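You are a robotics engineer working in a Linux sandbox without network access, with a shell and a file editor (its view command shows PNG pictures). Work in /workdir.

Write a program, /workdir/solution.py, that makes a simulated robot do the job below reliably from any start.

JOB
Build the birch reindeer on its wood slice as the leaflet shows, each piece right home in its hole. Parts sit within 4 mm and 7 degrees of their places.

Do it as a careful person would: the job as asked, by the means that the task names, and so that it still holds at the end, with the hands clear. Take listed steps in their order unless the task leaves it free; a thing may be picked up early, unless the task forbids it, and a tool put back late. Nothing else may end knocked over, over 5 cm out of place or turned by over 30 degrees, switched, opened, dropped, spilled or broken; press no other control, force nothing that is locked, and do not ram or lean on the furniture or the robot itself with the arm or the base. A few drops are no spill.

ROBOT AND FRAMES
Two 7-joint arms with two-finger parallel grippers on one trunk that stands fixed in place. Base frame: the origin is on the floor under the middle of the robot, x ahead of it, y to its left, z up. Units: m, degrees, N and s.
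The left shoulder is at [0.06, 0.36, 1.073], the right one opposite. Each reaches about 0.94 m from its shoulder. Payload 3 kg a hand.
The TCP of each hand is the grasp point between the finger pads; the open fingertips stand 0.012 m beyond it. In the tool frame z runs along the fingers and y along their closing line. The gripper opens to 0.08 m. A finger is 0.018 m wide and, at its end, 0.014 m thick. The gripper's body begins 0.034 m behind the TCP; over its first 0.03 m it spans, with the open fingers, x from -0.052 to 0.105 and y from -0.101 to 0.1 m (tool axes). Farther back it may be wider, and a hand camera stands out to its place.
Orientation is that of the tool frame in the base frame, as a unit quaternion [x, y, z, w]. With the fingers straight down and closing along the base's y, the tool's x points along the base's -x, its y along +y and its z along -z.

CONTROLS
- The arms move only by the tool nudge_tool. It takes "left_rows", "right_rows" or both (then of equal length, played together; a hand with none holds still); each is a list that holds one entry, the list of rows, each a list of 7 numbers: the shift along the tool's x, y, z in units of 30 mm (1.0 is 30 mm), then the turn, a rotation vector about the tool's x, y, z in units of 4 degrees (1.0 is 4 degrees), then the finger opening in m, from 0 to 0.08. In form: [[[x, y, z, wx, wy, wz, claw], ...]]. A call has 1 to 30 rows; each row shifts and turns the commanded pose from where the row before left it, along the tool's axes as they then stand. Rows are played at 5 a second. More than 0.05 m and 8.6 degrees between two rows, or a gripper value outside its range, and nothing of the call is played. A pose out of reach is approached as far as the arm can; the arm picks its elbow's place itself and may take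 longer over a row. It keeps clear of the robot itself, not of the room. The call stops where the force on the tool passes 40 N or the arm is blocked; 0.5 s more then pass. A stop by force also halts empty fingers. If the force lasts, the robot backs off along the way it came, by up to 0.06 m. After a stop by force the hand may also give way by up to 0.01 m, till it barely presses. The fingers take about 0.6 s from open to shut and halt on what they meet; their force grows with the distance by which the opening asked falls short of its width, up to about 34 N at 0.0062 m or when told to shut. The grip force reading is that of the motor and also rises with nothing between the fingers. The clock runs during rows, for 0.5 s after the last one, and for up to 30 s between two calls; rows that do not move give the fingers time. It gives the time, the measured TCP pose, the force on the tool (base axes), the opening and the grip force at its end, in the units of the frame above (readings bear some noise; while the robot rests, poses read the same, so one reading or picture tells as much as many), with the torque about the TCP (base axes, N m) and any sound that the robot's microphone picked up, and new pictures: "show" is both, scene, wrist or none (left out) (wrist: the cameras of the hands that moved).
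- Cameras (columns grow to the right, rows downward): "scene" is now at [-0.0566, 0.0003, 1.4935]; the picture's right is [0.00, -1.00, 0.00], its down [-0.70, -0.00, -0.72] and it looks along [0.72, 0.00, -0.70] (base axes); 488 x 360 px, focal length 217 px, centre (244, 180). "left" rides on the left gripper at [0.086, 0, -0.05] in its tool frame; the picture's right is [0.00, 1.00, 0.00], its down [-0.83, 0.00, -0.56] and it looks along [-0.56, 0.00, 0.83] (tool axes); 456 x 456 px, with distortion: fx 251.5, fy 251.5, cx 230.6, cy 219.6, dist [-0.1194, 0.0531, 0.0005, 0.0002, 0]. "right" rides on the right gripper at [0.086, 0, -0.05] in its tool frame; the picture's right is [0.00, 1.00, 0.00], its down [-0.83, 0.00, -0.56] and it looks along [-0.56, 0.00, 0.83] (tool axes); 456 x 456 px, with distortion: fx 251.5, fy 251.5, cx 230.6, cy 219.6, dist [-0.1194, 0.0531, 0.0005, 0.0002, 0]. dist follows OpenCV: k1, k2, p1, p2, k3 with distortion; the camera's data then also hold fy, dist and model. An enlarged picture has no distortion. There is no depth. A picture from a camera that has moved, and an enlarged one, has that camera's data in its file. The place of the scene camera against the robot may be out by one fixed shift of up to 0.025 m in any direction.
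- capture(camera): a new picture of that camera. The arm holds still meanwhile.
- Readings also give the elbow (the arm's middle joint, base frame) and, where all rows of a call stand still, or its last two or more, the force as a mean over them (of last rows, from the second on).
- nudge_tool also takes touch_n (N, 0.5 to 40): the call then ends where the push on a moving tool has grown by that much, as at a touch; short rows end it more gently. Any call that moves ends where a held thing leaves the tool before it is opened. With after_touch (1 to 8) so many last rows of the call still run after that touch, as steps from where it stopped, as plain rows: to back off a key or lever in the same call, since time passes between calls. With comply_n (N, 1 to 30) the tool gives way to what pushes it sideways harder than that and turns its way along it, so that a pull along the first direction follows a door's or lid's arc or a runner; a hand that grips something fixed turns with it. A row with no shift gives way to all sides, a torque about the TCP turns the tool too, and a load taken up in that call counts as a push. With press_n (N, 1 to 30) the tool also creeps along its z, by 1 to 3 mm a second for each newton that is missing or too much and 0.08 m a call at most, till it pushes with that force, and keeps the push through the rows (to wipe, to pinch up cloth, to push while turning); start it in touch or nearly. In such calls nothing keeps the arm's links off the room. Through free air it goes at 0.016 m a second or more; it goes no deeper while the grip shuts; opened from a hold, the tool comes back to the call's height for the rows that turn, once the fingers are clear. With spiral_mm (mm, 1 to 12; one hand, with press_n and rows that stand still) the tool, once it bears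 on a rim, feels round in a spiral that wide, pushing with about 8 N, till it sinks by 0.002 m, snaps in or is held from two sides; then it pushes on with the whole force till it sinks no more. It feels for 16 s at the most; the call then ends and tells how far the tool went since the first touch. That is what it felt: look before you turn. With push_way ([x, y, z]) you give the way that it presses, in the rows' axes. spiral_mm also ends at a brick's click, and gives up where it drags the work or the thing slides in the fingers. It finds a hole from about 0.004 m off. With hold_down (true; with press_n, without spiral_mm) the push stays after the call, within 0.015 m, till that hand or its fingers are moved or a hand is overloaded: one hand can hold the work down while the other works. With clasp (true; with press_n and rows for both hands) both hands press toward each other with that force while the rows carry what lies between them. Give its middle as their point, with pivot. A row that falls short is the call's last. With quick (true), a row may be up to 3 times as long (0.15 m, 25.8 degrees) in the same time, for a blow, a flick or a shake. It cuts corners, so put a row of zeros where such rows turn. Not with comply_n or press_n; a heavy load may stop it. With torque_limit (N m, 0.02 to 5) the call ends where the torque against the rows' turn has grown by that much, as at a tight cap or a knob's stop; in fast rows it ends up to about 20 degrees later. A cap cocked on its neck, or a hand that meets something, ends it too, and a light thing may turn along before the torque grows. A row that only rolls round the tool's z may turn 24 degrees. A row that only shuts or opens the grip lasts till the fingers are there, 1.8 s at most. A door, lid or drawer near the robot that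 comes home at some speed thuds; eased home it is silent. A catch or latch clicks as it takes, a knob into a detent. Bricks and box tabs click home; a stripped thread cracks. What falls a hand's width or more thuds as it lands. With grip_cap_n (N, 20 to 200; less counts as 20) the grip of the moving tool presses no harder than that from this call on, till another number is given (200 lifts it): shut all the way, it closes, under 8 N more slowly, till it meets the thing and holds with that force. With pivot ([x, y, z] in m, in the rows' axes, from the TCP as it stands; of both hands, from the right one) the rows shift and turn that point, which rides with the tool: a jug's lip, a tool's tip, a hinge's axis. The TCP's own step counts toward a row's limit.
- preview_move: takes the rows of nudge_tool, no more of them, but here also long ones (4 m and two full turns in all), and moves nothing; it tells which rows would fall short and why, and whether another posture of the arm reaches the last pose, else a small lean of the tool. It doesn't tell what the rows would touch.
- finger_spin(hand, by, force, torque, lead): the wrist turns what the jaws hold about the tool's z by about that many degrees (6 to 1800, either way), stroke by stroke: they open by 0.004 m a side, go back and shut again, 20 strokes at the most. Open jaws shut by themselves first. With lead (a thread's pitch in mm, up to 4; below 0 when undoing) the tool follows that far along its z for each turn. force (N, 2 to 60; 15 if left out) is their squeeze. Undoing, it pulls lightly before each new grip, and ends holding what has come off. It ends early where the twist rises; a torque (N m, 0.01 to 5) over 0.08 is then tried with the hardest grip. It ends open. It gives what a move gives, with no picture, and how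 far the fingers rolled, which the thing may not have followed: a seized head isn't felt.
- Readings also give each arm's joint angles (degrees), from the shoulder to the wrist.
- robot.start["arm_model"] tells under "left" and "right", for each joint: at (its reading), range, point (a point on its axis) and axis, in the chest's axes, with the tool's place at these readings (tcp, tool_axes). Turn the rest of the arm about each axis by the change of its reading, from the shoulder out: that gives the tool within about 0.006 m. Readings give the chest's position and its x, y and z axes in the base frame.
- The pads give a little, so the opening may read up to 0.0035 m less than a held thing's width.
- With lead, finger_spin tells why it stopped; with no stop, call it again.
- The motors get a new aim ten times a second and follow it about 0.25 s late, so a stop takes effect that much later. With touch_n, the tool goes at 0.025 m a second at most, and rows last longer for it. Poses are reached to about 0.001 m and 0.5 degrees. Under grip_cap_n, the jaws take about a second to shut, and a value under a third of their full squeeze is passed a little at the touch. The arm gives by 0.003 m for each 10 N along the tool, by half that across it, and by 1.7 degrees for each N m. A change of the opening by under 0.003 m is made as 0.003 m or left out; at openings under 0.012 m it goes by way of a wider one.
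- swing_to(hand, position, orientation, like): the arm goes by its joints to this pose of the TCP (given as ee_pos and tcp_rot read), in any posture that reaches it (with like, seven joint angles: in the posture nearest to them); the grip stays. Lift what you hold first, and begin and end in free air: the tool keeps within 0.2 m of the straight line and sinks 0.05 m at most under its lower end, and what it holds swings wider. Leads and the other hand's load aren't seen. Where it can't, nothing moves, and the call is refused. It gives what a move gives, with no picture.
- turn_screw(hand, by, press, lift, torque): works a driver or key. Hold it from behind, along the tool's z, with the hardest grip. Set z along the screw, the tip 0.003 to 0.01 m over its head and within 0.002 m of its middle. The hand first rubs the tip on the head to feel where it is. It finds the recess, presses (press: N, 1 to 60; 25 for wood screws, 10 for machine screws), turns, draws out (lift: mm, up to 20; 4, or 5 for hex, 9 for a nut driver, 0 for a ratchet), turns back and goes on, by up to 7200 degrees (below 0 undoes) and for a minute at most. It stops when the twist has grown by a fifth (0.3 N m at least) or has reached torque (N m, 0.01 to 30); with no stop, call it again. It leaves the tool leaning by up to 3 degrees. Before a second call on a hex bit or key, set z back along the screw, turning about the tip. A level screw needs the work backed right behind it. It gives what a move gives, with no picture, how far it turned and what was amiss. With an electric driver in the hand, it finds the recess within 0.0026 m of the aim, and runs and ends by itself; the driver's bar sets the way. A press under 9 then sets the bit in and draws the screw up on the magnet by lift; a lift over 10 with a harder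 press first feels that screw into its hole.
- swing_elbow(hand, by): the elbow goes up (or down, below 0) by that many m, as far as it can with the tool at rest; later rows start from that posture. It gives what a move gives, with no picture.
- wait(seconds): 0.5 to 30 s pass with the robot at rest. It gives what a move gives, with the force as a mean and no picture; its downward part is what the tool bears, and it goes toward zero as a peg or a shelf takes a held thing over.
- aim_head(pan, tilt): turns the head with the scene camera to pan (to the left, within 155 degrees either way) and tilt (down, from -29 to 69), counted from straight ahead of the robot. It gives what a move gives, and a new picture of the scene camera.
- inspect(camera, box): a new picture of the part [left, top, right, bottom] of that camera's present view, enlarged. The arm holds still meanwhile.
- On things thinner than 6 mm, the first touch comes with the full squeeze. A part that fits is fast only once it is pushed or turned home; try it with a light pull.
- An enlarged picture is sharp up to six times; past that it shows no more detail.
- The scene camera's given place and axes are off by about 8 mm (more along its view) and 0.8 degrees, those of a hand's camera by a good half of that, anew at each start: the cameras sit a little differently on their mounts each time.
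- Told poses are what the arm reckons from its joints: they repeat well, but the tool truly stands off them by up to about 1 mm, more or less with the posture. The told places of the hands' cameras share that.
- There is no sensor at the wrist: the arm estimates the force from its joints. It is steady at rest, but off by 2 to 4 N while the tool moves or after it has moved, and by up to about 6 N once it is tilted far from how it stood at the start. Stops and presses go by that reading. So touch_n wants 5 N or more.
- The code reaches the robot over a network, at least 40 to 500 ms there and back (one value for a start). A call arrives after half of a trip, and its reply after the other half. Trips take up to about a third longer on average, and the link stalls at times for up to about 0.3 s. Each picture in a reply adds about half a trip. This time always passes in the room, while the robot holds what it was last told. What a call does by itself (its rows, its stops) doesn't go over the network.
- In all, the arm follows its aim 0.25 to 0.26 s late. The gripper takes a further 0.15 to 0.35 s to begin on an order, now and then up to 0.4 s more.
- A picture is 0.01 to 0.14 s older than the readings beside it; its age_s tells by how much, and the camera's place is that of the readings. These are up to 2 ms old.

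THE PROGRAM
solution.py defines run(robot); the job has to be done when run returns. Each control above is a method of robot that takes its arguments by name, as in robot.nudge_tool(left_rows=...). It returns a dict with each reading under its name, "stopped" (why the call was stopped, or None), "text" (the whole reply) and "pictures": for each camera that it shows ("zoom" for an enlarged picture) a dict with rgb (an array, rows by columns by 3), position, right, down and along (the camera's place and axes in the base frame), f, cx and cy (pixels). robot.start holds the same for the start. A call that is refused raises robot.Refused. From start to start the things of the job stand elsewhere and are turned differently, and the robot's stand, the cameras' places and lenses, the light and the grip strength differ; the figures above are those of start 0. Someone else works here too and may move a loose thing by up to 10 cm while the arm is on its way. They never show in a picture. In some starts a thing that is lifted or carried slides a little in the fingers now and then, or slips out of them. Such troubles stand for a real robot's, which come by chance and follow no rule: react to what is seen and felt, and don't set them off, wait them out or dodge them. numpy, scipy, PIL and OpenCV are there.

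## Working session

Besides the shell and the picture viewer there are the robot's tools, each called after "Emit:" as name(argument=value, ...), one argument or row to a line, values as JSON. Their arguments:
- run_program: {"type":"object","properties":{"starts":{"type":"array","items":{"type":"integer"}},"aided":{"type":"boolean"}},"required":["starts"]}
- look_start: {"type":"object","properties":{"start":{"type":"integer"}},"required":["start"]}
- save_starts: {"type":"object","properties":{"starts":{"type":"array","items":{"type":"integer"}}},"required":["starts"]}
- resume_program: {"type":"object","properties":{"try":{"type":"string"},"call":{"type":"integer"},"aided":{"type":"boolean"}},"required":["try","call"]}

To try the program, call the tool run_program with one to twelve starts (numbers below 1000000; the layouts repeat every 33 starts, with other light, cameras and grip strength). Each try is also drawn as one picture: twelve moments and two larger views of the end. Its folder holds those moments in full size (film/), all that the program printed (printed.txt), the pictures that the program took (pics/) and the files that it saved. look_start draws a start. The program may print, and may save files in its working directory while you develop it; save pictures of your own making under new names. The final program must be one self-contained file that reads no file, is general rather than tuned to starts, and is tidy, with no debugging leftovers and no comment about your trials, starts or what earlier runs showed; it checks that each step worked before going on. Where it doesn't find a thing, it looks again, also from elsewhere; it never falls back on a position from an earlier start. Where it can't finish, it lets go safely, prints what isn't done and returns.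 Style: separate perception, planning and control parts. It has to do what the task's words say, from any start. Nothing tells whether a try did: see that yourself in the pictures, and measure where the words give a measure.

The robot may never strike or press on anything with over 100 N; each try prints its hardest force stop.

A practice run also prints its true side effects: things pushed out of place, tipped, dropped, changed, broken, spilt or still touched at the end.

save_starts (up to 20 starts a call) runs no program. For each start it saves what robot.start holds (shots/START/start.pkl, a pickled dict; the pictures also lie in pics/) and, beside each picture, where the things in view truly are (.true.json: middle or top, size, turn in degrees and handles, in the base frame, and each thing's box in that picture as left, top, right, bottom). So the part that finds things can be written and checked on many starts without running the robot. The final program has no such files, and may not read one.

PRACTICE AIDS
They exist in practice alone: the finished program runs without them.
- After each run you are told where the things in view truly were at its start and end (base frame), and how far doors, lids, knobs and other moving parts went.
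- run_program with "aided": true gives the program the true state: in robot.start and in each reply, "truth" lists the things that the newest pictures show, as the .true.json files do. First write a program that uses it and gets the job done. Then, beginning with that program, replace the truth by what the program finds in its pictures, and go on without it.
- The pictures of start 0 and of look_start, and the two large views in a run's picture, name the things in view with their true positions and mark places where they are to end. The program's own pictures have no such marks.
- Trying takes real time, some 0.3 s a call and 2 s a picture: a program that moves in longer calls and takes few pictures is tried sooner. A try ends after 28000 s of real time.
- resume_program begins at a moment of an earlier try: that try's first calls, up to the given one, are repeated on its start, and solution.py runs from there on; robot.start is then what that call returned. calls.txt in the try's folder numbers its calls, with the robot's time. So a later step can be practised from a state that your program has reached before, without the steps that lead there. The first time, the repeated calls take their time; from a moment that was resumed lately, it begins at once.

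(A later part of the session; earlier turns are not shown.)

```bash
cd /workdir && cat src/00_head* src/10_geometry* src/20_models*
```

```text
"""Builds the birch reindeer on its wood slice, in the leaflet's order.

Parts: geometry, part models, perception, planning, control, and the job itself.
Lengths are in m, angles in degrees, poses are 4x4 matrices in the robot's base frame.
"""
import collections
import contextlib
import copy
import functools
import itertools
from dataclasses import dataclass, field, replace

import cv2
import numpy as np
from scipy import ndimage
from scipy.optimize import least_squares
from scipy.spatial import cKDTree
from scipy.spatial.transform import Rotation

MM = 0.001
X, Y, Z = np.eye(3)
WORKSPACE = ((0.46, 1.02), (-0.52, 0.64))   # the stretch of x and y that the hands can work on
TABLE_GUESS = 0.74                          # the table's height, till it is measured
TALLEST = 0.275                             # the leaflets' height
LEAFLET_LEAN = 27                           # how far from upright they stand, at the least


class Trouble(Exception):
    """A step did not work out; the message says what was seen or felt."""


class NoRoute(Trouble):
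    """A hand has no free way to a goal."""


# ======================================================================================
# Geometry
# ======================================================================================

def unit(v):
    v = np.asarray(v, float)
    return v / np.maximum(np.linalg.norm(v, axis=-1, keepdims=True), 1e-12)


def frame(rotation=None, position=(0, 0, 0)):
    pose = np.eye(4)
    if rotation is not None:
        pose[:3, :3] = rotation
    pose[:3, 3] = position
    return pose


def shift(x=0.0, y=0.0, z=0.0):
    return frame(None, (x, y, z))


def turn(axis, degrees):
    return frame(Rotation.from_rotvec(unit(axis) * np.radians(degrees)).as_matrix())


def inverse(pose):
    return frame(pose[:3, :3].T, -pose[:3, :3].T @ pose[:3, 3])


def apply(pose, points):
    return np.asarray(points) @ pose[:3, :3].T + pose[:3, 3]


def moved(pose, offset):
    """The pose shifted by an offset in base axes."""
    return shift(*offset) @ pose


def twisted(pose, step):
    """The pose after a small shift and rotation vector (radians), both in its own axes."""
    return pose @ frame(Rotation.from_rotvec(step[3:]).as_matrix(), step[:3])


def nudged(pose, steps, axes=np.eye(3)):
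    """The pose after each of many small shifts and turns about its origin, given in other axes."""
    poses = np.tile(pose, (len(steps), 1, 1))
    poses[:, :3, :3] = Rotation.from_rotvec(steps[:, 3:] @ axes.T).as_matrix() @ pose[:3, :3]
    poses[:, :3, 3] += steps[:, :3] @ axes.T
    return poses


def difference(a, b):
    """The step for which twisted(a, step) is b."""
    rel = inverse(a) @ b
    return np.r_[rel[:3, 3], Rotation.from_matrix(rel[:3, :3]).as_rotvec()]


def gap(a, b):
    """Distance and angle between two poses."""
    step = difference(a, b)
    return np.linalg.norm(step[:3]), np.degrees(np.linalg.norm(step[3:]))


def line(a, b, stride, turning=7.0):
    """Poses on the straight way from a to b, at most a stride and so many degrees apart."""
    (distance, angle), step = gap(a, b), difference(a, b)
    count = int(max(distance / stride, angle / turning)) + 1
    return [twisted(a, step * (k + 1) / count) for k in range(count)]


def angle_between(u, v):
    return np.degrees(np.arccos(np.clip(unit(u) @ unit(v), -1, 1)))


def heading(direction):
    return np.degrees(np.arctan2(direction[1], direction[0]))


def wrap(degrees):
    return (degrees + 180) % 360 - 180


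def ramp(values, low, high):
    return np.clip((values - low) / (high - low), 0, 1)


def spread(points, count):
    """An even selection of so many points."""
    return points[np.linspace(0, len(points) - 1, min(count, len(points))).astype(int)]


def swing(u, v):
    """The smallest rotation that takes direction u to direction v."""
    axis = np.cross(u, v)
    return turn(axis, angle_between(u, v)) if np.linalg.norm(axis) > 1e-9 else np.eye(4)


@dataclass
class Solid:
    """A box, optionally cut round: about one axis (a cylinder) or about its origin (a ball)."""
    low: np.ndarray
    high: np.ndarray
    pose: np.ndarray = field(default_factory=lambda: np.eye(4))
    round_axes: np.ndarray = None
    radius: float = 0.0

    def at(self, pose):
        return Solid(self.low, self.high, pose @ self.pose, self.round_axes, self.radius)

    def grown(self, margin):
        return Solid(self.low - margin, self.high + margin, self.pose, self.round_axes, self.radius + margin)

    def local(self, points):
        return (points - self.pose[:3, 3]) @ self.pose[:3, :3]

    def distance(self, points):
        """Signed distance of points from the surface, never overrated."""
        p = self.local(points)
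        out = np.maximum(self.low - p, p - self.high)
        if self.round_axes is not None:
            radial = np.linalg.norm(p * self.round_axes, axis=-1, keepdims=True) - self.radius
            flat = np.where(self.round_axes > 0, out, -1.0).max(-1, keepdims=True)
            along = np.where(self.round_axes > 0, -1.0, out).max(-1, keepdims=True)
            out = np.concatenate([np.maximum(radial, flat), along], -1)
        return np.linalg.norm(np.maximum(out, 0), axis=-1) + np.minimum(out.max(-1), 0)

    def span(self, origin, directions):
        """How far along rays from one origin they enter and leave; enter > leave for a miss."""
        o, d = self.local(origin), directions @ self.pose[:3, :3]
        d = np.where(np.abs(d) < 1e-9, 1e-9, d)
        a, b = (self.low - o) / d, (self.high - o) / d
        enter, leave = np.minimum(a, b).max(-1), np.maximum(a, b).min(-1)
        if self.round_axes is not None:
            o, d = o * self.round_axes, d * self.round_axes
            square = (d * d).sum(-1)
            middle = -(d @ o) / square
            half = middle ** 2 - (o @ o - self.radius ** 2) / square
            root = np.sqrt(np.maximum(half, 0))
            enter = np.where(half > 0, np.maximum(enter, middle - root), np.inf)
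            leave = np.minimum(leave, middle + root)
        return enter, leave

    def surface(self, spacing):
        """Points spread over the surface."""
        counts = np.ceil((self.high - self.low) / spacing).astype(int) + 1
        ticks = [np.linspace(a, b, n) for a, b, n in zip(self.low, self.high, counts)]
        p = np.stack(np.meshgrid(*ticks, indexing="ij"), -1).reshape(-1, 3)
        p = p[(np.isclose(p, self.low) | np.isclose(p, self.high)).any(1)]
        if self.round_axes is not None:
            radial = np.linalg.norm(p * self.round_axes, axis=1, keepdims=True)
            p = p * np.where(self.round_axes > 0, np.minimum(1, self.radius / (radial + 1e-9)), 1)
        return apply(self.pose, p)


def box(low, high):
    return Solid(np.array(low) * MM, np.array(high) * MM)


def rod(radius, bottom, top):
    """An upright cylinder; sizes in mm, as for box, log and ball."""
    return Solid(np.array([-radius, -radius, bottom]) * MM, np.array([radius, radius, top]) * MM,
                 round_axes=X + Y, radius=radius * MM)


def log(radius, length, flat):
    """A cylinder along x, cut flat so far under its axis."""
    return Solid(np.array([-length / 2, -radius, -flat]) * MM, np.array([length / 2, radius, radius]) * MM,
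                 round_axes=Y + Z, radius=radius * MM)


def ball(radius):
    return Solid(-np.ones(3) * radius * MM, np.ones(3) * radius * MM, round_axes=np.ones(3), radius=radius * MM)


def hidden(eye, points, solids, slack=0.6 * MM):
    """Which points one of the solids hides from the eye."""
    reach = np.linalg.norm(points - eye, axis=-1)
    directions = (points - eye) / reach[..., None]
    covered = np.zeros(reach.shape, bool)
    for solid in solids:
        enter, leave = solid.span(eye, directions)
        covered |= np.minimum(leave, reach) - np.maximum(enter, 0) > slack
    return covered


class Hull:
    """Solids that move together, for telling how clear they are of other things."""

    def __init__(self, solids, spacing):
        self.solids = solids
        self.points = np.concatenate([s.surface(spacing) for s in solids])
        self.low, self.high = self.points.min(0), self.points.max(0)

    def clearance(self, points, enough):
        for axis in (2, 0, 1):
            points = points[(points[:, axis] > self.low[axis] - enough) & (points[:, axis] < self.high[axis] + enough)]
        return min([enough] + [s.distance(points).min() for s in self.solids if len(points)])


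# ======================================================================================
# Models of the kit and of the gripper (sizes in mm)
#
# A part's z points out of the hole that it sits in, and a log's x the way the reindeer faces.
# An edge is an array of samples: a point, the tangent there, and the way to its dark side, if any.
# ======================================================================================

PALE, RED, DARK, NOT_TABLE = range(4)
DOWN = frame(np.diag([-1.0, 1.0, -1.0]))
SPINS = [turn(Z, a) for a in range(0, 360, 15)]
FULLY_OPEN = 0.08
FINGER_CORNERS = np.array([(9, 9.6), (6.6, 12.4)]) * MM        # x and z of the fingertip's outline
SKIM, CLOSE_SKIM = 2.3 * MM, 1.0 * MM                         # how far over the table it takes a low thing, and a flat one
LEG_HOLES = [(42, 11), (42, -11), (-42, 11), (-42, -11)]


def at_mm(x=0.0, y=0.0, z=0.0):
    return shift(x * MM, y * MM, z * MM)


def circle(centre, radius, axis=Z, count=36, dark=False):
    u = unit(np.cross(axis, Y if abs(axis[1]) < 0.9 else X))
    t = np.linspace(0, 2 * np.pi, count, endpoint=False)[:, None]
    out = np.cos(t) * u + np.sin(t) * np.cross(axis, u)
    return np.stack([(np.array(centre) + radius * out) * MM, np.cross(axis, out), -out * dark], 1)


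def segment(a, b, count, dark=(0, 0, 0)):
    a, b = np.array(a, float), np.array(b, float)
    points = a + (np.arange(count)[:, None] + 0.7) / (count + 0.4) * (b - a)
    return np.stack([points * MM, np.tile(unit(b - a), (count, 1)), np.tile(dark, (count, 1))], 1)


def slot(x, y, length, width):
    middle = np.array([x, y, 0])
    corners = [middle + (i * width / 2, j * length / 2, 0) for i, j in ((1, 1), (-1, 1), (-1, -1), (1, -1))]
    return np.concatenate([segment(a, b, 5, unit(middle - (a + b) / 2))
                           for a, b in zip(corners, corners[1:] + corners[:1])])


def draped(edge, radius):
    """An edge drawn in plan, laid onto the top of a log of this radius."""
    y = edge[:, 0, 1]
    z = np.sqrt((radius * MM) ** 2 - y ** 2)
    edge[:, 0, 2] = z
    edge[:, 1:, 2] = -edge[:, 1:, 1] * (y / z)[:, None]
    return edge


def placed_edge(pose, edge):
    edge = edge @ pose[:3, :3].T
    edge[:, 0] += pose[:3, 3]
    return edge


def log_edges(radius, length, flat):
    half = np.sqrt(radius ** 2 - flat ** 2)
    edges = []
    for s in (1, -1):
        end = circle((s * length / 2, 0, 0), radius, X, 48)
        edges += [end[end[:, 0, 2] > -flat * MM],
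                  segment((s * length / 2, -half, -flat), (s * length / 2, half, -flat), 12),
                  segment((-length / 2, s * half, -flat), (length / 2, s * half, -flat), 16)]
    return edges


def box_edges(solid, spacing=2.0):
    corners = np.array(list(itertools.product(*zip(solid.low, solid.high))))
    return [segment(apply(solid.pose, a) / MM, apply(solid.pose, b) / MM, int(np.linalg.norm(b - a) / MM / spacing) + 1)
            for a, b in itertools.combinations(corners, 2) if np.count_nonzero(a != b) == 1]


def silhouette(solid, eye):
    """The edge along which the eye's rays graze a round solid."""
    across, r = solid.local(eye) / MM * solid.round_axes, solid.radius / MM
    distance = max(np.linalg.norm(across), r * 1.01)
    centre, breadth = unit(across) * r * r / distance, r * np.sqrt(1 - (r / distance) ** 2)
    if solid.round_axes.all():
        return placed_edge(solid.pose, circle(centre, breadth, unit(across), 48))
    axis = 1 - solid.round_axes
    side = breadth * np.cross(axis, unit(across))
    a, b = axis * solid.low / MM + centre, axis * solid.high / MM + centre
    count = int(np.clip(np.linalg.norm(b - a) / 1.2, 12, 36))
    edge = np.concatenate([segment(a + s * side, b + s * side, count) for s in (1, -1)])
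    return placed_edge(solid.pose, edge[(edge[:, 0] >= solid.low - 1e-6).all(1)])


@dataclass(eq=False)
class Grip:
    """Where the tool stands in a part's frame, how wide the part is there, and how much it is disliked."""
    pose: np.ndarray
    width: float
    cost: float = 0.0
    rough: bool = False     # the part may turn as the fingers shut, and then be thinner

    @property
    def opening(self):
        """How far the fingers open to come and to go."""
        return min(self.width + 12 * MM, FULLY_OPEN)


def grips_at(points, width, tilts, ways=(0,), heading=0):
    """Grips at points (x, z, cost) that close along y and are tilted about that line."""
    return [Grip(turn(Z, heading) @ at_mm(x, 0, z) @ turn(Y, sign * tilt) @ turn(Z, way) @ DOWN, width * MM, cost + 0.012 * tilt)
            for x, z, cost in points for tilt in tilts for sign in ((1, -1) if tilt % 180 else (1,)) for way in ways]


def skimming(height, lean, skim):
    """The tool over a point that is so high above the table, leaning towards x, its fingertips no lower than the skim."""
    sine, cosine = abs(np.sin(np.radians(lean))), np.cos(np.radians(lean))
    back = ((FINGER_CORNERS @ (sine, cosine)).max() + skim - height) / cosine
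    return turn(Y, lean) @ shift(z=max(0.0, back)) @ DOWN


def grips_lying(rest, z, width, leans, skim=SKIM):
    """Grips at a point on the axis of a part that has fallen into a rest along x."""
    point = apply(rest, z * MM * Z)
    return [Grip(inverse(rest) @ shift(*point) @ skimming(point[2], lean, skim) @ turn(Z, way), width * MM, 2.5)
            for lean in leans for way in (0, 180)]


@dataclass(eq=False)
class Kind:
    """All that is known beforehand about one kind of thing."""
    name: str
    colour: int
    solids: list
    rests: list                                       # poses on a table at z = 0, the usual one first
    edges: list = field(default_factory=list)
    rounded: list = field(default_factory=list)       # solids whose silhouette shows
    spots: list = field(default_factory=list)         # dark marks
    spins: bool = False                               # it is the same all round its z
    twins: list = field(default_factory=list)         # other turns that leave it the same
    grips: list = field(default_factory=list)
    entry: float = 0.0                                # how far it travels from its hole's mouth to home
    hole_x: float = 0.0                               # where along x it is plugged together
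    count: int = 1
    propped: bool = False                             # in its usual rest it is in a block, or balanced on its tip

    def __post_init__(self):
        self.firm_rests = self.rests[self.propped:]
        self.points = np.concatenate([s.surface(4 * MM) for s in self.solids])
        self.tip = np.array([self.hole_x, 0, self.points[:, 2].min()])
        self.size = np.linalg.norm(self.points, axis=1).max()
        self.symmetries = np.array([twin @ spin for twin in [np.eye(4)] + self.twins
                                    for spin in (SPINS if self.spins else SPINS[:1])])

    def distance(self, points):
        return np.min([s.distance(points) for s in self.solids], 0)

    def apart(self, a, b):
        """How far the shape at one pose lies from the shape at another, at the most."""
        marks = np.array([self.points[:, 2].min() * Z, self.points[:, 2].max() * Z]) if self.spins else self.points[::7]
        return np.linalg.norm(apply(a, marks) - apply(b, marks), axis=1).max()

    def tidied(self, pose):
        """The same placing with its y level, for a kind that is the same all round."""
        return pose @ turn(Z, heading(pose[2, :2])) if self.spins and abs(pose[2, 2]) < 0.99 else pose

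    def aligned(self, pose, other):
        """The same placing, turned as much like another as this kind's symmetry allows."""
        if not self.spins:
            return pose
        axis = pose[:3, 2] * (-1 if self.twins and pose[:3, 2] @ other[:3, 2] < 0 else 1)
        return frame((swing(other[:3, 2], axis) @ other)[:3, :3], pose[:3, 3])

    def at_rest(self, pose, table):
        """The rest on the table that is next to a pose; None if there is none near it."""
        for rest, twin in itertools.product(self.rests, self.symmetries[::len(SPINS) // 2 if self.spins else 1]):
            change = pose @ twin @ inverse(rest)
            if angle_between(change[:3, 2], Z) < 12 and abs(pose[2, 3] - table - rest[2, 3]) < 4 * MM:
                return shift(*pose[:2, 3], table) @ turn(Z, heading(change[:3, 0])) @ rest
        return None

    def outline(self, pose, eye):
        """The edges that can be seen from the eye, in the part's own frame."""
        eye = apply(inverse(pose), eye)
        edge = np.concatenate(self.edges + [silhouette(s, eye) for s in self.rounded])
        return edge[(self.distance(edge[:, 0]) > -0.25 * MM) & ~hidden(eye, edge[:, 0], self.solids)]


def peg_kind(name, radius, length, standing, entry, count):
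    half = length / 2
    shank, lying = rod(radius, 2 - half, half - 2), at_mm(z=radius) @ turn(Y, 90)
    return Kind(name, PALE, [shank, rod(radius - 2, -half, half)], [at_mm(z=standing + half), lying],
                [circle((0, 0, s * z), r, count=24) for s in (1, -1) for z, r in ((half, radius - 2), (half - 2, radius))],
                [shank], spins=True, twins=[turn(Y, 180)], entry=entry * MM, count=count, propped=standing > 0,
                grips=grips_at([(0, half - 11, 0), (0, half - 5, 0.3)], 2 * radius, range(0, 91, 15))
                + grips_lying(lying, half - 13, 2 * radius, (0, 15, 30, 45))
                + grips_lying(lying, 0, 2 * radius, (-20, 0, 20)))


def log_kind(name, radius, length, flat, features, spots, entry, hole_x=0, knobs=()):
    trunk, half = log(radius, length, flat), length / 2
    places = [(f * (half - 12), 5, 1.5 * f * f) for f in np.linspace(-1, 1, 7)]
    grips = grips_at(places, 2 * radius, (0, 10, 20, 30, 45, 60), (0, 180))
    grips += [Grip(turn(X, roll) @ grip.pose, grip.width, grip.cost + 1.5) for roll in (12, -12)
              for grip in grips_at([(x, 8, cost) for x, _, cost in places[1::2]], 2 * radius, (0, 20, 40), (0, 180))]
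    grips += grips_at([(s * (half - 12), 0, 2) for s in (1, -1)], 2 * radius, (90, 120, 150, 180), (0, 180))
    if length * MM < FULLY_OPEN:
        grips += grips_at([(0, 6, 1.2)], length, (0, 15, 30, 45, 90, 135, 180), (0, 180), heading=90)
    return Kind(name, PALE, [trunk, *knobs],
                [at_mm(z=flat), at_mm(z=radius) @ turn(X, 180), at_mm(z=half) @ turn(Y, 90), at_mm(z=half) @ turn(Y, -90)],
                log_edges(radius, length, flat) + features, [trunk, *knobs], spots,
                grips=grips, entry=entry * MM, hole_x=hole_x * MM)


def pin_kind(name, colour, radius, length):
    head, shank = ball(radius), rod(2.5, 2 - length, 0)
    lying = at_mm(z=radius) @ turn(Y, np.degrees(np.arccos((radius - 2.4) / (length - 2))))
    return Kind(name, colour, [head, shank, rod(1.3, -length, 0)], [at_mm(z=length), lying],
                [circle((0, 0, -length), 1.25, count=12), circle((0, 0, 2 - length), 2.5, count=12)], [head, shank],
                spins=True, entry=(length - radius) * MM, propped=True,
                grips=grips_at([(0, 6, 0)], 2 * radius, range(0, 91, 10))
                + grips_lying(lying, 3, 2 * radius, (-40, -20, 0, 15, 30, 45)))


def antler_kind():
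    def bar(a, b, width):
        along = np.array([b[0] - a[0], 0, b[1] - a[1]])
        return box((-width / 2, -2, 0), (width / 2, 2, np.linalg.norm(along))).at(at_mm(a[0], 0, a[1]) @ swing(Z, along))

    solids = [box((-4, -2, -14), (4, 2, 0)), box((-2.7, -0.9, -16), (2.7, 0.9, -13)), bar((0, 0), (22.2, 54.6), 6.9),
              bar((7.5, 16.3), (33.3, 23.8), 5.5), bar((14.5, 34.2), (37.7, 41.9), 5.5), bar((8.3, 24), (1.8, 49.1), 5.5)]
    grips = grips_at([(10, 28, 0), (13, 37, 0.3), (19, 47, 0.8), (3, 42, 1.0), (29, 39, 1.2), (25, 21, 1.2)],
                     4, (0, 15, 30, 45, 60, 90), (0, 180))
    grips += grips_at([(0, -7, 0.5)], 4, (90, 120, 150, 180), (0, 180))
    lying = [at_mm(z=2) @ turn(Y, 90) @ turn(Z, side) for side in (90, -90)]
    grips += [grip for rest in lying for grip in grips_lying(rest, -8, 8, (-25, 0), CLOSE_SKIM)]
    return Kind("antler", DARK, solids, [at_mm(z=20.5), *lying], [edge for s in solids for edge in box_edges(s)],
                grips=grips, entry=14.5 * MM, count=2, propped=True)


SLICE = Kind("slice", NOT_TABLE, [rod(78, -24, 0)], [at_mm(z=24)],
             [circle((0, 0, 0), 78, count=60)] + [circle((x, y, 0), 6.2, count=24, dark=True) for x, y in LEG_HOLES],
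             spots=[(x, y, 0) for x, y in LEG_HOLES])
LEG = peg_kind("leg", 6, 85, standing=6, entry=14, count=4)
NECK = peg_kind("neck", 8, 60, standing=0, entry=18, count=1)
BODY = log_kind("body", 26, 135, 17,
                [draped(circle((44, 0, 0), 8.15, dark=True), 26), draped(circle((-54, 0, 0), 2.65, count=20, dark=True), 26)]
                + [circle((x, y, -17), 6.2, count=12, dark=True) for x, y in LEG_HOLES],
                [(44, 0, 26), (-54, 0, 26)], entry=12)
HEAD = log_kind("head", 20, 72, 14,
                [draped(slot(-14, y, 8.4, 4.4), 20) for y in (7.5, -7.5)]
                + [circle((36, 0, 0), 2.65, X, 20, dark=True), circle((-14, 0, -14), 8.15, dark=True)],
                [(-14, 6, 19), (-14, -6, 19), (12, 14, 15), (12, -14, 15), (-14, 0, -14)], entry=14, hole_x=-14,
                knobs=[ball(3).at(at_mm(12, y, 13.4)) for y in (13.4, -13.4)])
COLLAR = Kind("collar", RED, [rod(14.8, -6.8, 6.8)], [at_mm(z=7), at_mm(z=15) @ turn(Y, 90)],
              [circle((0, 0, z), r) for z in (6.8, -6.8) for r in (14.75, 9.2)], [rod(14.9, -6.5, 6.5)],
              spins=True, twins=[turn(Y, 180)], entry=42 * MM,
              grips=grips_at([(0, 10.5, 0)], 30, (0, 15, 30, 45)) + grips_at([(0, 0, 1)], 30, (45, 90)))
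TAIL = pin_kind("tail", PALE, 11, 29.5)
NOSE = pin_kind("nose", RED, 10, 26.5)
ANTLER = antler_kind()
LEG_BLOCK = Kind("leg block", NOT_TABLE, [box((-75, -47.5, -20), (75, 47.5, 0))], [at_mm(z=20)])
ANTLER_BLOCK = Kind("antler block", NOT_TABLE, [box((-25, -88, -20), (25, 88, 0))], [at_mm(z=20)])
KINDS = [SLICE, LEG_BLOCK, ANTLER_BLOCK, BODY, HEAD, LEG, NECK, TAIL, COLLAR, NOSE, ANTLER]


@dataclass(eq=False)
class Thing:
    kind: Kind
    pose: np.ndarray

    @property
    def position(self):
        return self.pose[:3, 3]

    @property
    def solids(self):
        return [s.at(self.pose) for s in self.kind.solids]

    @property
    def points(self):
        return apply(self.pose, self.kind.points)

    @property
    def tip(self):
        return apply(self.pose, self.kind.tip)

    @property
    def mouth(self):
        """For a part in its seat: where its tip was as it began to enter."""
        return self.tip + self.kind.entry * self.pose[:3, 2]

    def at(self, pose):
        return Thing(self.kind, pose @ self.pose)


def centred(load, grip):
    """A part in the tool frame, after the fingers have drawn it to their middle."""
    pinched = apply(load.pose, grip.pose[:3, 3] * ((0, 0, 1) if load.kind.spins else 1))
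    return load.at(shift(y=-pinched[1]))


def joined(things):
    """Things that are plugged together as one thing, in the first one's frame."""
    parts = [t.at(inverse(things[0].pose)) for t in things]
    edges = []
    for part in parts:
        edge = placed_edge(part.pose, np.concatenate(part.kind.edges))
        room = np.min([s.distance(edge[:, 0]) for p in parts if p is not part for s in p.solids] + [np.ones(len(edge))], 0)
        edges.append(edge[room > 0.6 * MM])
    return Thing(Kind(things[0].kind.name, PALE, [s for p in parts for s in p.solids], [], edges,
                      [s.at(p.pose) for p in parts for s in p.kind.rounded]), things[0].pose)


@dataclass(eq=False)
class Seat:
    """Where a part belongs in its parent's frame, and which of the built parts show where that is."""
    kind: Kind
    parent: Kind
    pose: np.ndarray
    guides: tuple
    snug: bool = False      # a small plug, with little more than a millimetre of lead-in
    sag: np.ndarray = field(default_factory=lambda: np.eye(4))      # how it settles in the joints' play


SEATS = [*[Seat(LEG, SLICE, at_mm(x, y, 28.5), (SLICE, LEG)) for x, y in LEG_HOLES],
         Seat(BODY, SLICE, at_mm(z=76), (SLICE, LEG)),
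         Seat(NECK, BODY, at_mm(44, 0, 38), (BODY,)),
         Seat(TAIL, BODY, at_mm(-54, 0, 37.5), (BODY, NECK), True),
         Seat(COLLAR, BODY, at_mm(44, 0, 33), (BODY, NECK)),
         Seat(HEAD, BODY, at_mm(58, 0, 68), (BODY, NECK), sag=at_mm(5, 0, -2) @ turn(Y, 10)),
         *[Seat(ANTLER, HEAD, at_mm(-14, 7.5 * side, 20) @ turn(Z, 90 * side), (HEAD,), True) for side in (1, -1)],
         Seat(NOSE, HEAD, at_mm(46) @ turn(Y, 90), (HEAD,), True)]


PALM = [box((-20, -101, -60), (20, 101, -34)), box((-31, -101, -115), (31, 101, -58)),
        box((-52, -35, -90), (-28, 35, -45)), rod(48, -200, -100), box((-40, -40, -165), (88, 40, -115))]
CAMERA_HOUSING = [box((73, -14, -85), (108, 14, -49)), box((20, -14, -100), (90, 14, -62))]
CAMERA_MOUNT = frame(np.array([[0, -0.8271, -0.5621], [1, 0, 0], [0, -0.5621, 0.8271]]), (0.086, 0, -0.05))


def finger_solids(opening):
    """The fingers in the tool frame; the pad's far corners are cut off."""
    w = opening / MM / 2
    finger = [*[box((-x, w, -10), (x, w + 14, z)) for x, z in FINGER_CORNERS / MM],
              box((-10.5, w + 4, -36), (10.5, w + 27, -20)), box((-10, w + 3, -20), (10, w + 20, -9))]
    return finger + [s.at(turn(Z, 180)) for s in finger]


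@functools.cache
def gripper_hulls(opening):
    return [Hull(finger_solids(opening), 5 * MM), Hull(PALM, 12 * MM), Hull(CAMERA_HOUSING, 12 * MM)]


def room_around(hulls, points, enough):
    return min(hull.clearance(points, enough) for hull in hulls)


def fits(kind, grip):
    """Whether the gripper can come to a grip and shut on it without touching the part elsewhere."""
    points = apply(inverse(grip.pose), kind.points)
    coming = np.concatenate([points + back * MM * Z for back in (0, 15, 30, 45)])
    return (room_around(gripper_hulls(grip.width + 4 * MM), points, 5 * MM) > 1.5 * MM
            and room_around(gripper_hulls(grip.opening), coming, 5 * MM) > 3 * MM)


@functools.cache
def usable_grips(kind):
    return [grip for grip in kind.grips if fits(kind, grip)]


def rough_grips(part):
    """Grips from above at all headings, that do no more than get hold of a part as it lies."""
    points, grips = part.points, []
    middle = part.position if part.kind.spins else points.mean(0)
    height, skim = middle[2] - points[:, 2].min(), CLOSE_SKIM if part.kind is ANTLER else SKIM
    for towards, lean in itertools.product(range(0, 360, 15), (-40, -20, 0, 20, 40)):
        tool = shift(*middle) @ turn(Z, towards) @ skimming(height, lean, skim)
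        x, y, _ = apply(inverse(tool), points).T
        between = y[np.abs(x) < 13 * MM]
        width = round(np.ptp(between), 3)
        pose = inverse(part.pose) @ tool @ shift(y=between.min() + width / 2)
        grips.append(Grip(pose, width, width / (25 * MM) + abs(lean) / 40, rough=True))
    return [grip for grip in grips if grip.width < FULLY_OPEN - 10 * MM and fits(part.kind, grip)]


@functools.cache
def passing_costs(kind):
    """For each two grips on a part: how tight it is for one hand to give by one and the other to take by the other."""
    grips = usable_grips(kind)
    shapes = [apply(g.pose, np.concatenate([hull.points for hull in gripper_hulls(g.opening)])) for g in grips]
    room = np.zeros((len(grips), len(grips)))
    for (i, a), (j, b) in itertools.combinations(enumerate(grips), 2):
        if angle_between(a.pose[:3, 2], b.pose[:3, 2]) > 85 and gap(a.pose, b.pose)[0] > 22 * MM:
            room[i, j] = room[j, i] = room_around(gripper_hulls(a.opening), apply(inverse(a.pose), shapes[j]), 20 * MM)
    return np.where(room > 5 * MM, 2 * (1 - room / (20 * MM)) ** 2, np.inf)
```

```bash
cd /workdir && cat src/30_perception* src/35_edges*
```

```text
# ======================================================================================
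# Perception
# ======================================================================================

@dataclass(eq=False)
class View:
    """An undistorted picture from a hand's camera, and how that hand stood."""
    image: np.ndarray
    focal: float
    centre: np.ndarray
    tool: np.ndarray
    mount: np.ndarray
    hand_solids: list       # what there is of the robot's hands and their loads

    @property
    def camera(self):
        return self.tool @ self.mount

    @property
    def eye(self):
        return self.camera[:3, 3]

    def project(self, points):
        """Pixels and depths of points."""
        p = apply(inverse(self.camera), points)
        depth = np.maximum(p[..., 2], 1e-3)
        return p[..., :2] / depth[..., None] * self.focal + self.centre, depth

    def inside(self, pixels, margin=0):
        return ((pixels >= margin) & (pixels < np.array(self.image.shape[1::-1]) - 1 - margin)).all(-1)

    def framing(self, point, radius):
        """The focal length and centre of an enlargement that shows so much around a point."""
        pixel, depth = self.project(point)
        zoom = np.clip(len(self.image) * depth / (2 * radius * self.focal), 1, 6)
        return self.focal * zoom, (self.centre - pixel) * zoom + len(self.image) / 2

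    def covered(self, solids, margin):
        """The pixels that show these solids, or lie within a margin of them."""
        mask = np.zeros(self.image.shape[:2], np.uint8)
        for solid in solids:
            pixels, depth = self.project(solid.surface(10 * MM))
            if (depth > 0.01).any():
                cv2.fillConvexPoly(mask, cv2.convexHull(pixels[depth > 0.01].astype(np.int32)), 1)
        return cv2.dilate(mask, np.ones((2 * margin + 1,) * 2, np.uint8)) > 0


# ---------- the whole table, by colour ----------

def colour_shares(image):
    """How far each pixel is of each colour class, judged against the table, which is the bluest thing."""
    logs = np.log(cv2.GaussianBlur(image, (0, 0), 0.7) + 4)
    warmth, redness = logs[..., 0] - logs[..., 2], 0.5 * (logs[..., 0] + logs[..., 2]) - logs[..., 1]
    warmth = warmth - np.median(warmth[warmth < np.percentile(warmth, 5) + 0.2])
    light = logs.mean(-1)
    dip = cv2.morphologyEx(light, cv2.MORPH_BLACKHAT, cv2.getStructuringElement(cv2.MORPH_ELLIPSE, (27, 27)))
    solid, red, brown = ramp(warmth, 0.16, 0.32), ramp(redness, 0.15, 0.35), ramp(warmth, 0.76, 0.9)
    dark = ramp(dip, 0.2, 0.5) * ramp(warmth, 0.1, 0.25) * (1 - red)
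    return np.stack([solid * (1 - brown) * (1 - red), red * solid, dark, solid])


class Template:
    """Points at which a thing in a given rest shows its colour, lacks it, and has dark marks."""

    def __init__(self, kind, rest):
        self.kind, self.rest = kind, rest
        low, high = apply(rest, kind.points).min(0), apply(rest, kind.points).max(0)
        floor = 22 * MM if kind in (LEG, ANTLER) and rest is kind.rests[0] else 0.5 * MM
        box_low = np.maximum(low - 5 * MM, (-1, -1, floor))
        local = apply(inverse(rest), np.random.default_rng(0).uniform(box_low, high + 5 * MM, (40000, 3)))
        depth = kind.distance(local)
        core = kind.solids[0].distance(local) if kind in (NOSE, TAIL) else depth
        inside, outside = (core < -0.8 * MM) & (core > -4 * MM), (depth > 2 * MM) & (depth < 5 * MM)
        eyes = [apply(inverse(rest) @ turn(Z, a), (400, 0, 900)) for a in range(0, 360, 45)]
        outside &= sum(~hidden(eye, local - unit(eye), kind.solids) for eye in eyes) >= 3
        if kind is COLLAR:
            radial = np.hypot(local[:, 0], local[:, 1])
            inside, outside = inside & (radial > 10 * MM), outside | ((radial < 4 * MM) & (depth < 0))
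        self.inside, self.outside = spread(local[inside], 90), spread(local[outside], 90)
        spots = np.array(kind.spots).reshape(-1, 3) * MM
        self.spots = spots[apply(rest, spots)[:, 2] > high[2] - 8 * MM]
        self.anchor = apply(rest, np.array((11, 0, 27)) * MM if kind is ANTLER else np.zeros(3))
        self.round = kind.spins and abs(rest[2, 2]) > 0.99
        self.half_width = 2.5 * MM if kind is ANTLER else (high - low)[:2].min() / 2


class Survey:
    """What a set of wide views shows of the table."""

    def __init__(self, views, table):
        self.views, self.table = views, table
        self.shares = [colour_shares(v.image) for v in views]
        self.blind = [v.covered(v.hand_solids, 12) for v in views]
        self.random = np.random.default_rng(0)

    def sample(self, points, colour, blind=None):
        """Over the views that show each point: the mean and the least share of a colour, and the least
        share of anything but table. All are nan where no view shows the point."""
        total, count = np.zeros((2,) + points.shape[:-1], np.float32)
        least, solid = np.ones((2,) + points.shape[:-1], np.float32)
        for view, shares, mask in zip(self.views, self.shares, blind or self.blind):
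            pixels, _ = view.project(points)
            seen = view.inside(pixels)
            u, v = (pixels[seen] + 0.5).astype(int).T
            seen[seen] = shown = ~mask[v, u]
            u, v = u[shown], v[shown]
            total[seen] += shares[colour][v, u]
            count[seen] += 1
            least[seen] = np.minimum(least[seen], shares[colour][v, u])
            solid[seen] = np.minimum(solid[seen], shares[NOT_TABLE][v, u])
        return np.where(count > 0, [total / np.maximum(count, 1), least, solid], np.nan)

    def grid(self, spacing, height):
        (x0, x1), (y0, y1) = WORKSPACE
        return np.stack(np.meshgrid(np.arange(x0, x1, spacing), np.arange(y0, y1, spacing), self.table + height,
                                    indexing="ij"), -1)[:, :, 0]

    def score(self, template, poses):
        """How well a thing at each of these poses agrees with the views, from 0 to a little over 1."""
        def at(points):
            return points @ poses[:, :3, :3].transpose(0, 2, 1) + poses[:, None, :3, 3]

        colour = template.kind.colour
        mean, _, solid = self.sample(at(template.inside), colour)
        inside = np.nan_to_num(mean * (0.4 + 0.6 * solid), nan=0.3).mean(1)
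        outside = np.nan_to_num(self.sample(at(template.outside), colour)[1], nan=0.5).mean(1)
        score = inside * (1 - outside)
        if len(template.spots):
            score *= 0.8 + 0.3 * np.nan_to_num(self.sample(at(template.spots), DARK)[0]).mean(1)
        return score

    def seeds(self, template, level):
        """Poses worth a try: the middles of patches of the right colour and breadth, at all headings."""
        spacing = 2 * MM if template.half_width < 16 * MM else 4 * MM
        grid = self.grid(spacing, level + template.anchor[2])
        mean, _, solid = self.sample(grid, template.kind.colour)
        patch = (mean > 0.55) & (solid > 0.3)
        if template.kind is not ANTLER:
            holes, count = ndimage.label(~patch)
            small = ndimage.sum_labels(~patch, holes, np.arange(count + 1)) * spacing ** 2 < 900 * MM ** 2
            patch |= small[holes]
        breadth = ndimage.distance_transform_edt(patch) * spacing
        ridge = breadth >= ndimage.maximum_filter(breadth, 3) - 0.3 * spacing
        places = grid[ridge & (breadth > 0.5 * template.half_width) & (breadth < 1.4 * template.half_width + 5 * MM)]
        headings = [0] if template.round else range(0, 360, 12)
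        poses = np.array([turn(Z, a) @ moved(template.rest, -template.anchor) for a in headings])
        poses = np.repeat(poses[None], len(places), 0)
        poses[..., :3, 3] += places[:, None]
        return poses.reshape(-1, 4, 4)

    def polish(self, template, pose, free):
        """Climbs to the best score near a pose; a free thing may also rise and lean."""
        reach = np.array([3 * MM, 3 * MM, 4 * MM * free, 0.15 * free, 0.15 * free, 0.12 * (not template.round)])
        for scale in (1, 1, 0.7, 0.5, 0.3, 0.2) * (1 + free):
            steps = self.random.normal(size=(40, 6)) * reach * scale
            steps[0] = 0
            poses = nudged(pose, steps)
            scores = self.score(template, poses)
            pose = poses[scores.argmax()]
        return scores.max(), pose

    def candidates(self, template, level=0.0, free=False):
        poses = self.seeds(template, level)
        found = []
        if len(poses):
            scores = self.score(template, poses)
            while len(found) < 2 * template.kind.count + 3 and scores.max() > 0.2:
                best = poses[scores.argmax()]
                found.append((*self.polish(template, best, free), template))
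                near = np.linalg.norm(poses[:, :3, 3] - best[:3, 3], axis=1) < 14 * MM
                scores[near & (poses[:, :3, 0] @ best[:3, 0] > 0.5)] = 0
        return found

    def find(self, wanted, known, foreign, refuted=()):
        """Looks for so many things of each kind, in their usual rests first; they may not overlap known or foreign
        ones, and what is like a refuted one counts for less."""
        things, taken = [], cKDTree(foreign[:, :2])

        def missing(kind):
            return wanted[kind] - sum(t.kind is kind for t in things)

        def discounted(score, pose, template):
            doubts = sum(t.kind is template.kind and t.kind.apart(t.pose, pose) < 12 * MM for t in refuted)
            return score * 0.7 ** doubts, pose, template

        def accept(found, least):
            for score, pose, template in sorted(itertools.starmap(discounted, found), key=lambda f: -f[0]):
                core = apply(pose, template.inside)
                overlap = max([np.mean(t.kind.distance(apply(inverse(t.pose), core)) < 0) for t in known + things] + [0])
                astray = np.mean(taken.query(core[:, :2])[0] < 5 * MM)
                if score > least and missing(template.kind) and overlap < 0.2 and astray < 0.7:
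                    things.append(Thing(template.kind, template.kind.tidied(pose)))

        usual = [c for kind in wanted if missing(kind) for c in self.candidates(template_of(kind, 0))]
        accept(usual, 0.62)
        fallen = [(score - 0.05, pose, template) for kind in wanted if missing(kind) and kind.grips
                  for rest in range(len(kind.rests)) for level in (0, 21 * MM)
                  for score, pose, template in self.candidates(template_of(kind, rest), level, True)]
        accept(usual + fallen, 0.3)
        return things

    def clutter(self, things):
        """Points over all else that stands on the table, as high as the views leave room for it.
        What stands at the back are the leaflets, and they lean away."""
        solids = [s for t in things for s in t.solids]
        blind = [mask | v.covered(solids, 5) for v, mask in zip(self.views, self.blind)]
        grid = self.grid(6 * MM, 0)
        standing = ndimage.binary_opening(self.sample(grid + 6 * MM * Z, NOT_TABLE, blind)[1] > 0.4, np.ones((2, 2)))
        depth = np.cumsum(standing & (grid[..., 0] > 0.78), 0) * 6 * MM
        ceiling = np.where(grid[..., 0] > 0.85, 20 * MM + depth / np.tan(np.radians(LEAFLET_LEAN)), TALLEST)
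        points = [np.zeros((0, 3))]
        for height in np.arange(0.01, TALLEST, 0.01):
            rim = standing & ~ndimage.binary_erosion(standing)
            under = standing.copy()
            standing &= height < ceiling
            standing[standing] = ~(self.sample(grid[standing] + height * Z, NOT_TABLE, blind)[1] < 0.4)
            points.append(grid[rim | (under & ~standing)] + height * Z)
        return np.concatenate(points + [grid[standing][::3] + TALLEST * Z])


@functools.cache
def template_of(kind, rest):
    return Template(kind, kind.rests[rest])


# ---------- one thing, by its edges ----------

@dataclass
class Leeway:
    """How far a thing may be from its expected pose: along and about three axes, in mm and degrees."""
    shifts: tuple
    turns: tuple
    axes: np.ndarray = field(default_factory=lambda: np.eye(3))

    @property
    def sigma(self):
        return np.r_[np.array(self.shifts) * MM, np.radians(self.turns)]

    def about(self, pose):
        return Leeway(self.shifts, self.turns, pose[:3, :3])


UNTUNED_LEEWAY = Leeway((6, 6, 5), (0.8, 0.8, 4))
STANDING_LEEWAY = Leeway((5, 5, 0.7), (0.8, 0.8, 6))
FALLEN_LEEWAY = Leeway((5, 5, 2.5), (7, 7, 8))
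GUIDE_LEEWAY = Leeway((3, 3, 0.4), (0.25, 0.25, 3))
WOBBLE_LEEWAY = Leeway((2.5, 2.5, 1.5), (3, 2, 4))              # of the head on its neck, in its own axes
LOAD_LEEWAY = Leeway((3, 0.4, 3), (0.8, 5, 1.2))                # in the tool's axes
SLID_LEEWAY = Leeway((7, 0.4, 7), (1.5, 14, 2))
PASSING_LEEWAY = Leeway((1.5, 1.2, 1.5), (0.6, 2, 0.8))
SEATED_LEEWAY = Leeway((1.5, 1.5, 4), (1.2, 1.2, 4))            # in the seat's axes
ARMS_LEEWAY = Leeway((1.5, 1.5, 1.5), (0.25, 0.25, 0.25))       # between what the two arms reckon


@dataclass
class Sighting:
    pose: np.ndarray
    support: float          # the share of its visible edges that the pictures bear out
    samples: int            # how many edge samples were visible


class EdgeFinder:
    """Compares the edges of known shapes with one view."""

    def __init__(self, view, blockers):
        self.view = view
        self.blockers = [s.grown(0.7 * MM) for s in view.hand_solids + blockers]

    def image(self):
        return cv2.GaussianBlur(self.view.image, (0, 0), 0.7)

    def visible_edge(self, kind, pose):
        edge = placed_edge(pose, kind.outline(pose, self.view.eye))
        pixels, _ = self.view.project(edge[:, 0])
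        ends, _ = self.view.project(edge[:, 0] + 0.1 * MM * unit(edge[:, 1]))
        length, inside = np.linalg.norm(ends - pixels, axis=1), self.view.inside(pixels, 4)
        return edge[inside & (length > 0.15 * length[inside].max(initial=0))
                    & ~hidden(self.view.eye, edge[:, 0], self.blockers, 0)]

    def in_picture(self, edge):
        """Pixels, pixel sizes and normals of edge samples; a normal points away from the dark side."""
        pixels, depth = self.view.project(edge[:, 0])
        normal = unit(self.view.project(edge[:, 0] + 0.1 * MM * edge[:, 1])[0] - pixels)[:, ::-1] * [1, -1]
        darker = self.view.project(edge[:, 0] + 0.1 * MM * edge[:, 2])[0] - pixels
        return pixels, depth / self.view.focal, normal * np.where((normal * darker).sum(1) > 0, -1, 1)[:, None]

    def slopes(self, edge, pivot, axes):
        """How far each edge sample moves across itself as the thing shifts, and turns about the pivot."""
        pixels, _, normal = self.in_picture(edge)
        rays = (pixels - self.view.centre) / self.view.focal
        across = np.c_[normal, -(normal * rays).sum(1)] @ self.view.camera[:3, :3].T
        return np.c_[across @ axes, np.cross(edge[:, 0] - pivot, across) @ axes]

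    def nearest_edges(self, pixels, normal, signed, reach):
        """For each sample, the offset along its normal to the likeliest edge, and that edge's strength."""
        stride = max(1.0, reach / 12)
        steps = np.arange(-int(reach / stride) - 5, int(reach / stride) + 6) * stride
        profile = 0
        for side in (-2.0, 0.0, 2.0):
            at = pixels[:, None] + steps[:, None] * normal[:, None] + side * (normal[:, ::-1] * [1, -1])[:, None]
            profile = profile + cv2.remap(self.image, at.astype(np.float32), None, cv2.INTER_LINEAR,
                                          borderMode=cv2.BORDER_REPLICATE) / 3
        slope = ndimage.gaussian_filter1d(profile, 1.2, axis=1, order=1)
        relative = slope / (ndimage.uniform_filter1d(profile, 9, axis=1) + 8)
        light = relative.mean(-1)
        tint = np.linalg.norm(relative - light[..., None], axis=-1)
        strength = np.where(signed[:, None], np.maximum(light, 0), np.hypot(light, 2.5 * tint))
        peak = (strength >= ndimage.maximum_filter1d(strength, 3, axis=1)) & (np.abs(steps) <= reach)
        merit = np.sqrt(np.minimum(strength, 0.25)) * np.exp(-0.5 * (steps / (0.8 * reach)) ** 2) * peak
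        best, rows = np.clip(merit.argmax(1), 3, len(steps) - 4), np.arange(len(pixels))
        near = best[:, None] + np.arange(-3, 4)
        rise = (slope[rows[:, None], near] * unit(slope[rows, best])[:, None]).sum(-1)
        rise = np.maximum(rise - 0.55 * rise.max(1, keepdims=True), 0) + 1e-9
        return (rise * steps[near]).sum(1) / rise.sum(1), strength[rows, best] * (merit.max(1) > 0)

    def matches(self, kind, pose, axes, reach):
        """A row for each visible edge sample: its slopes, the way to its match, how clear that is, the pixel size."""
        edge = self.visible_edge(kind, pose)
        if not len(edge):
            return np.zeros((0, 9))
        pixels, size, normal = self.in_picture(edge)
        offset, strength = self.nearest_edges(pixels, normal, edge[:, 2].any(1), max(4.0, reach / size.mean()))
        return np.c_[self.slopes(edge, pose[:3, 3], axes), offset * size, ramp(strength, 0.008, 0.03), size]

    def rater(self, kind, guess):
        """A function that tells, for poses near the guess, how well each edge sample lies on a strong edge."""
        edge = spread(self.visible_edge(kind, guess), 130)
        if not len(edge):
            return lambda poses: np.zeros((len(poses), 0))
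        _, size, normal = self.in_picture(edge)
        blur = max(1.0, 0.6 * MM / size.mean())
        logs = np.log(cv2.GaussianBlur(self.image, (0, 0), blur) + 8)
        logs = 2.5 * logs - 1.5 * logs.mean(-1, keepdims=True)
        dv, du = np.gradient(logs * blur, axis=(0, 1))
        tensor = np.stack([(du * du).mean(-1), 2 * (du * dv).mean(-1), (dv * dv).mean(-1)], -1)
        form = np.c_[normal[:, 0] ** 2, normal[:, 0] * normal[:, 1], normal[:, 1] ** 2]
        local = apply(inverse(guess), edge[:, 0])

        def rate(poses):
            pixels, _ = self.view.project(local @ poses[:, :3, :3].transpose(0, 2, 1) + poses[:, None, :3, 3])
            u, v = np.clip(pixels + 0.5, 0, np.array(self.image.shape[1::-1]) - 1).astype(int).transpose(2, 0, 1)
            there = tensor[v, u]
            across, whole = (there * form).sum(-1), there[..., 0] + there[..., 2]
            return np.maximum(2 * across / (whole + 1e-9) - 1, 0) ** 2 * np.sqrt(whole / (whole + 0.07 ** 2))

        return rate


def fit(finders, kind, pose, guess, leeway):
    """Pulls a pose onto the nearest edges of the views, held back by the guess and its leeway."""
    axes, sigma = leeway.axes, leeway.sigma
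    for reach in np.array((1.6, 1.1, 0.7, 0.5, 0.5)) * MM:
        rows = np.concatenate([finder.matches(kind, pose, axes, reach) for finder in finders])
        slopes, (wanted, found, size) = rows[:, :6], rows[:, 6:].T
        turned = Rotation.from_matrix(pose[:3, :3] @ guess[:3, :3].T).as_rotvec()
        strayed = np.r_[(pose[:3, 3] - guess[:3, 3]) @ axes, turned @ axes]
        scale, step = np.maximum(reach / 3.5, 0.6 * size), np.zeros(6)
        for _ in range(5):
            weight = found / (1 + ((wanted - slopes @ step) / scale) ** 2) ** 1.5 / edge_noise(size) ** 2
            step = np.linalg.solve(slopes.T @ (weight[:, None] * slopes) + np.diag(sigma ** -2),
                                   slopes.T @ (weight * wanted) - strayed / sigma ** 2)
        pose = nudged(pose, step[None], axes)[0]
    miss = np.abs(wanted - slopes @ step) / np.maximum(0.25 * MM, size)
    return Sighting(pose, np.sum(found * (1 - ramp(miss, 0.7, 1.3))) / (len(rows) + 4), len(rows))


def edge_noise(pixel_size):
    return np.hypot(0.3 * MM, 0.6 * pixel_size)


def likely_poses(finders, kind, guess, leeway, count):
    """A few distinct poses within the leeway whose edges lie on strong edges of the views."""
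    raters = [finder.rater(kind, guess) for finder in finders]
    random, sigma = np.random.default_rng(0), leeway.sigma

    def ranked(steps):
        rates = np.concatenate([rate(nudged(guess, steps, leeway.axes)) for rate in raters], 1)
        return steps[np.argsort(0.004 * ((steps / sigma) ** 2).sum(1) - rates.sum(1) / max(1, rates.shape[1]))]

    steps = random.normal(size=(2500, 6)) * sigma
    fine = np.minimum(sigma, np.r_[[1.2 * MM] * 3, [1.5 * MM / kind.size] * 3])
    for scale in (1.0, 0.5):
        steps = ranked(steps)[:60]
        steps = np.concatenate([steps, np.repeat(steps, 12, 0) + random.normal(size=(720, 6)) * fine * scale])
    chosen = []
    for pose in nudged(guess, ranked(steps), leeway.axes):
        if len(chosen) < count and all(kind.apart(pose, other) > 2.5 * MM for other in chosen):
            chosen.append(pose)
    return chosen


def measure(finders, kind, guess, leeway):
    """The best sighting of a thing of this kind near the guess."""
    starts = [guess] + likely_poses(finders, kind, guess, leeway, 3)
    sightings = [fit(finders, kind, start, guess, leeway) for start in starts]
    return max(sightings, key=lambda s: s.support - 0.004 * kind.apart(s.pose, guess) / MM)


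def measure_turned(finders, kind, guess, leeway, axis):
    """The same for a thing that may have been turned by any angle about the z of a frame."""
    seen = measure(finders, kind, guess, leeway)
    if seen.support > 0.55:
        return seen
    others = [measure(finders, kind, axis @ turn(Z, a) @ inverse(axis) @ guess, leeway) for a in range(9, 360, 9)]
    return max([seen] + others, key=lambda s: s.support - 0.0003 * gap(s.pose, guess)[1])


def measure_loose(finders, thing, table):
    """The best sighting of a loose thing that wide views have shown. They may have mistaken its one end for the other."""
    kind, middle = thing.kind, 17 if thing.kind is ANTLER else 0
    guesses = [thing.pose] + ([] if kind.spins else [thing.pose @ at_mm(middle) @ turn(Z, 180) @ at_mm(-middle)])
    resting = [pose for guess in guesses if (pose := kind.at_rest(guess, table)) is not None]
    sightings = [measure(finders, kind, pose, STANDING_LEEWAY) for pose in resting]
    if max([s.support for s in sightings], default=0) < 0.65:
        for guess in guesses:
            seen = measure(finders, kind, guess, FALLEN_LEEWAY)
            sightings.append(replace(seen, support=seen.support - 0.06 * bool(resting)))
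    return max(sightings, key=lambda s: s.support)


def uncertainty(finders, thing, leeway, point):
    """How far off a point of a thing would be at the most, if it were measured in these views."""
    knowledge = np.diag(leeway.sigma ** -2)
    for finder in finders:
        edge = finder.visible_edge(thing.kind, thing.pose)
        slopes = finder.slopes(edge, point, leeway.axes) / edge_noise(finder.in_picture(edge)[1])[:, None]
        knowledge += slopes.T @ slopes / 16
    variance = np.linalg.inv(knowledge)
    return np.sqrt(np.trace(variance[:3, :3]) + np.trace(variance[3:, 3:]) * (15 * MM) ** 2)


def calibrate(views, sightings):
    """The camera's mount and the slice's pose that best explain where each view saw the slice, and the misfit."""
    marks = np.array(SLICE.spots + [(0, 60, 0), (0, -60, 0)]) * MM
    seen = [apply(inverse(view.camera), apply(sighting.pose, marks)) for view, sighting in zip(views, sightings)]
    level = frame(turn(Z, heading(sightings[0].pose[:3, 0]))[:3, :3], sightings[0].pose[:3, 3])

    def unpack(x):
        return twisted(CAMERA_MOUNT, x[:6]), twisted(level, np.r_[x[6:9], 0, 0, x[9]])

    def errors(x):
        mount, pose = unpack(x)
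        expected = [apply(inverse(view.tool @ mount), apply(pose, marks)) for view in views]
        misses = [e[:, :2] - s[:, :2] / s[:, 2:] * e[:, 2:] for e, s in zip(expected, seen)]
        return np.r_[np.ravel(misses) / (0.3 * MM), x[:3] / (5 * MM), x[3:6] / np.radians(0.6)]

    solution = least_squares(errors, np.zeros(10), x_scale=MM, loss="soft_l1")
    return *unpack(solution.x), 0.3 * MM * np.sqrt(np.mean(solution.fun[:-6] ** 2))
```

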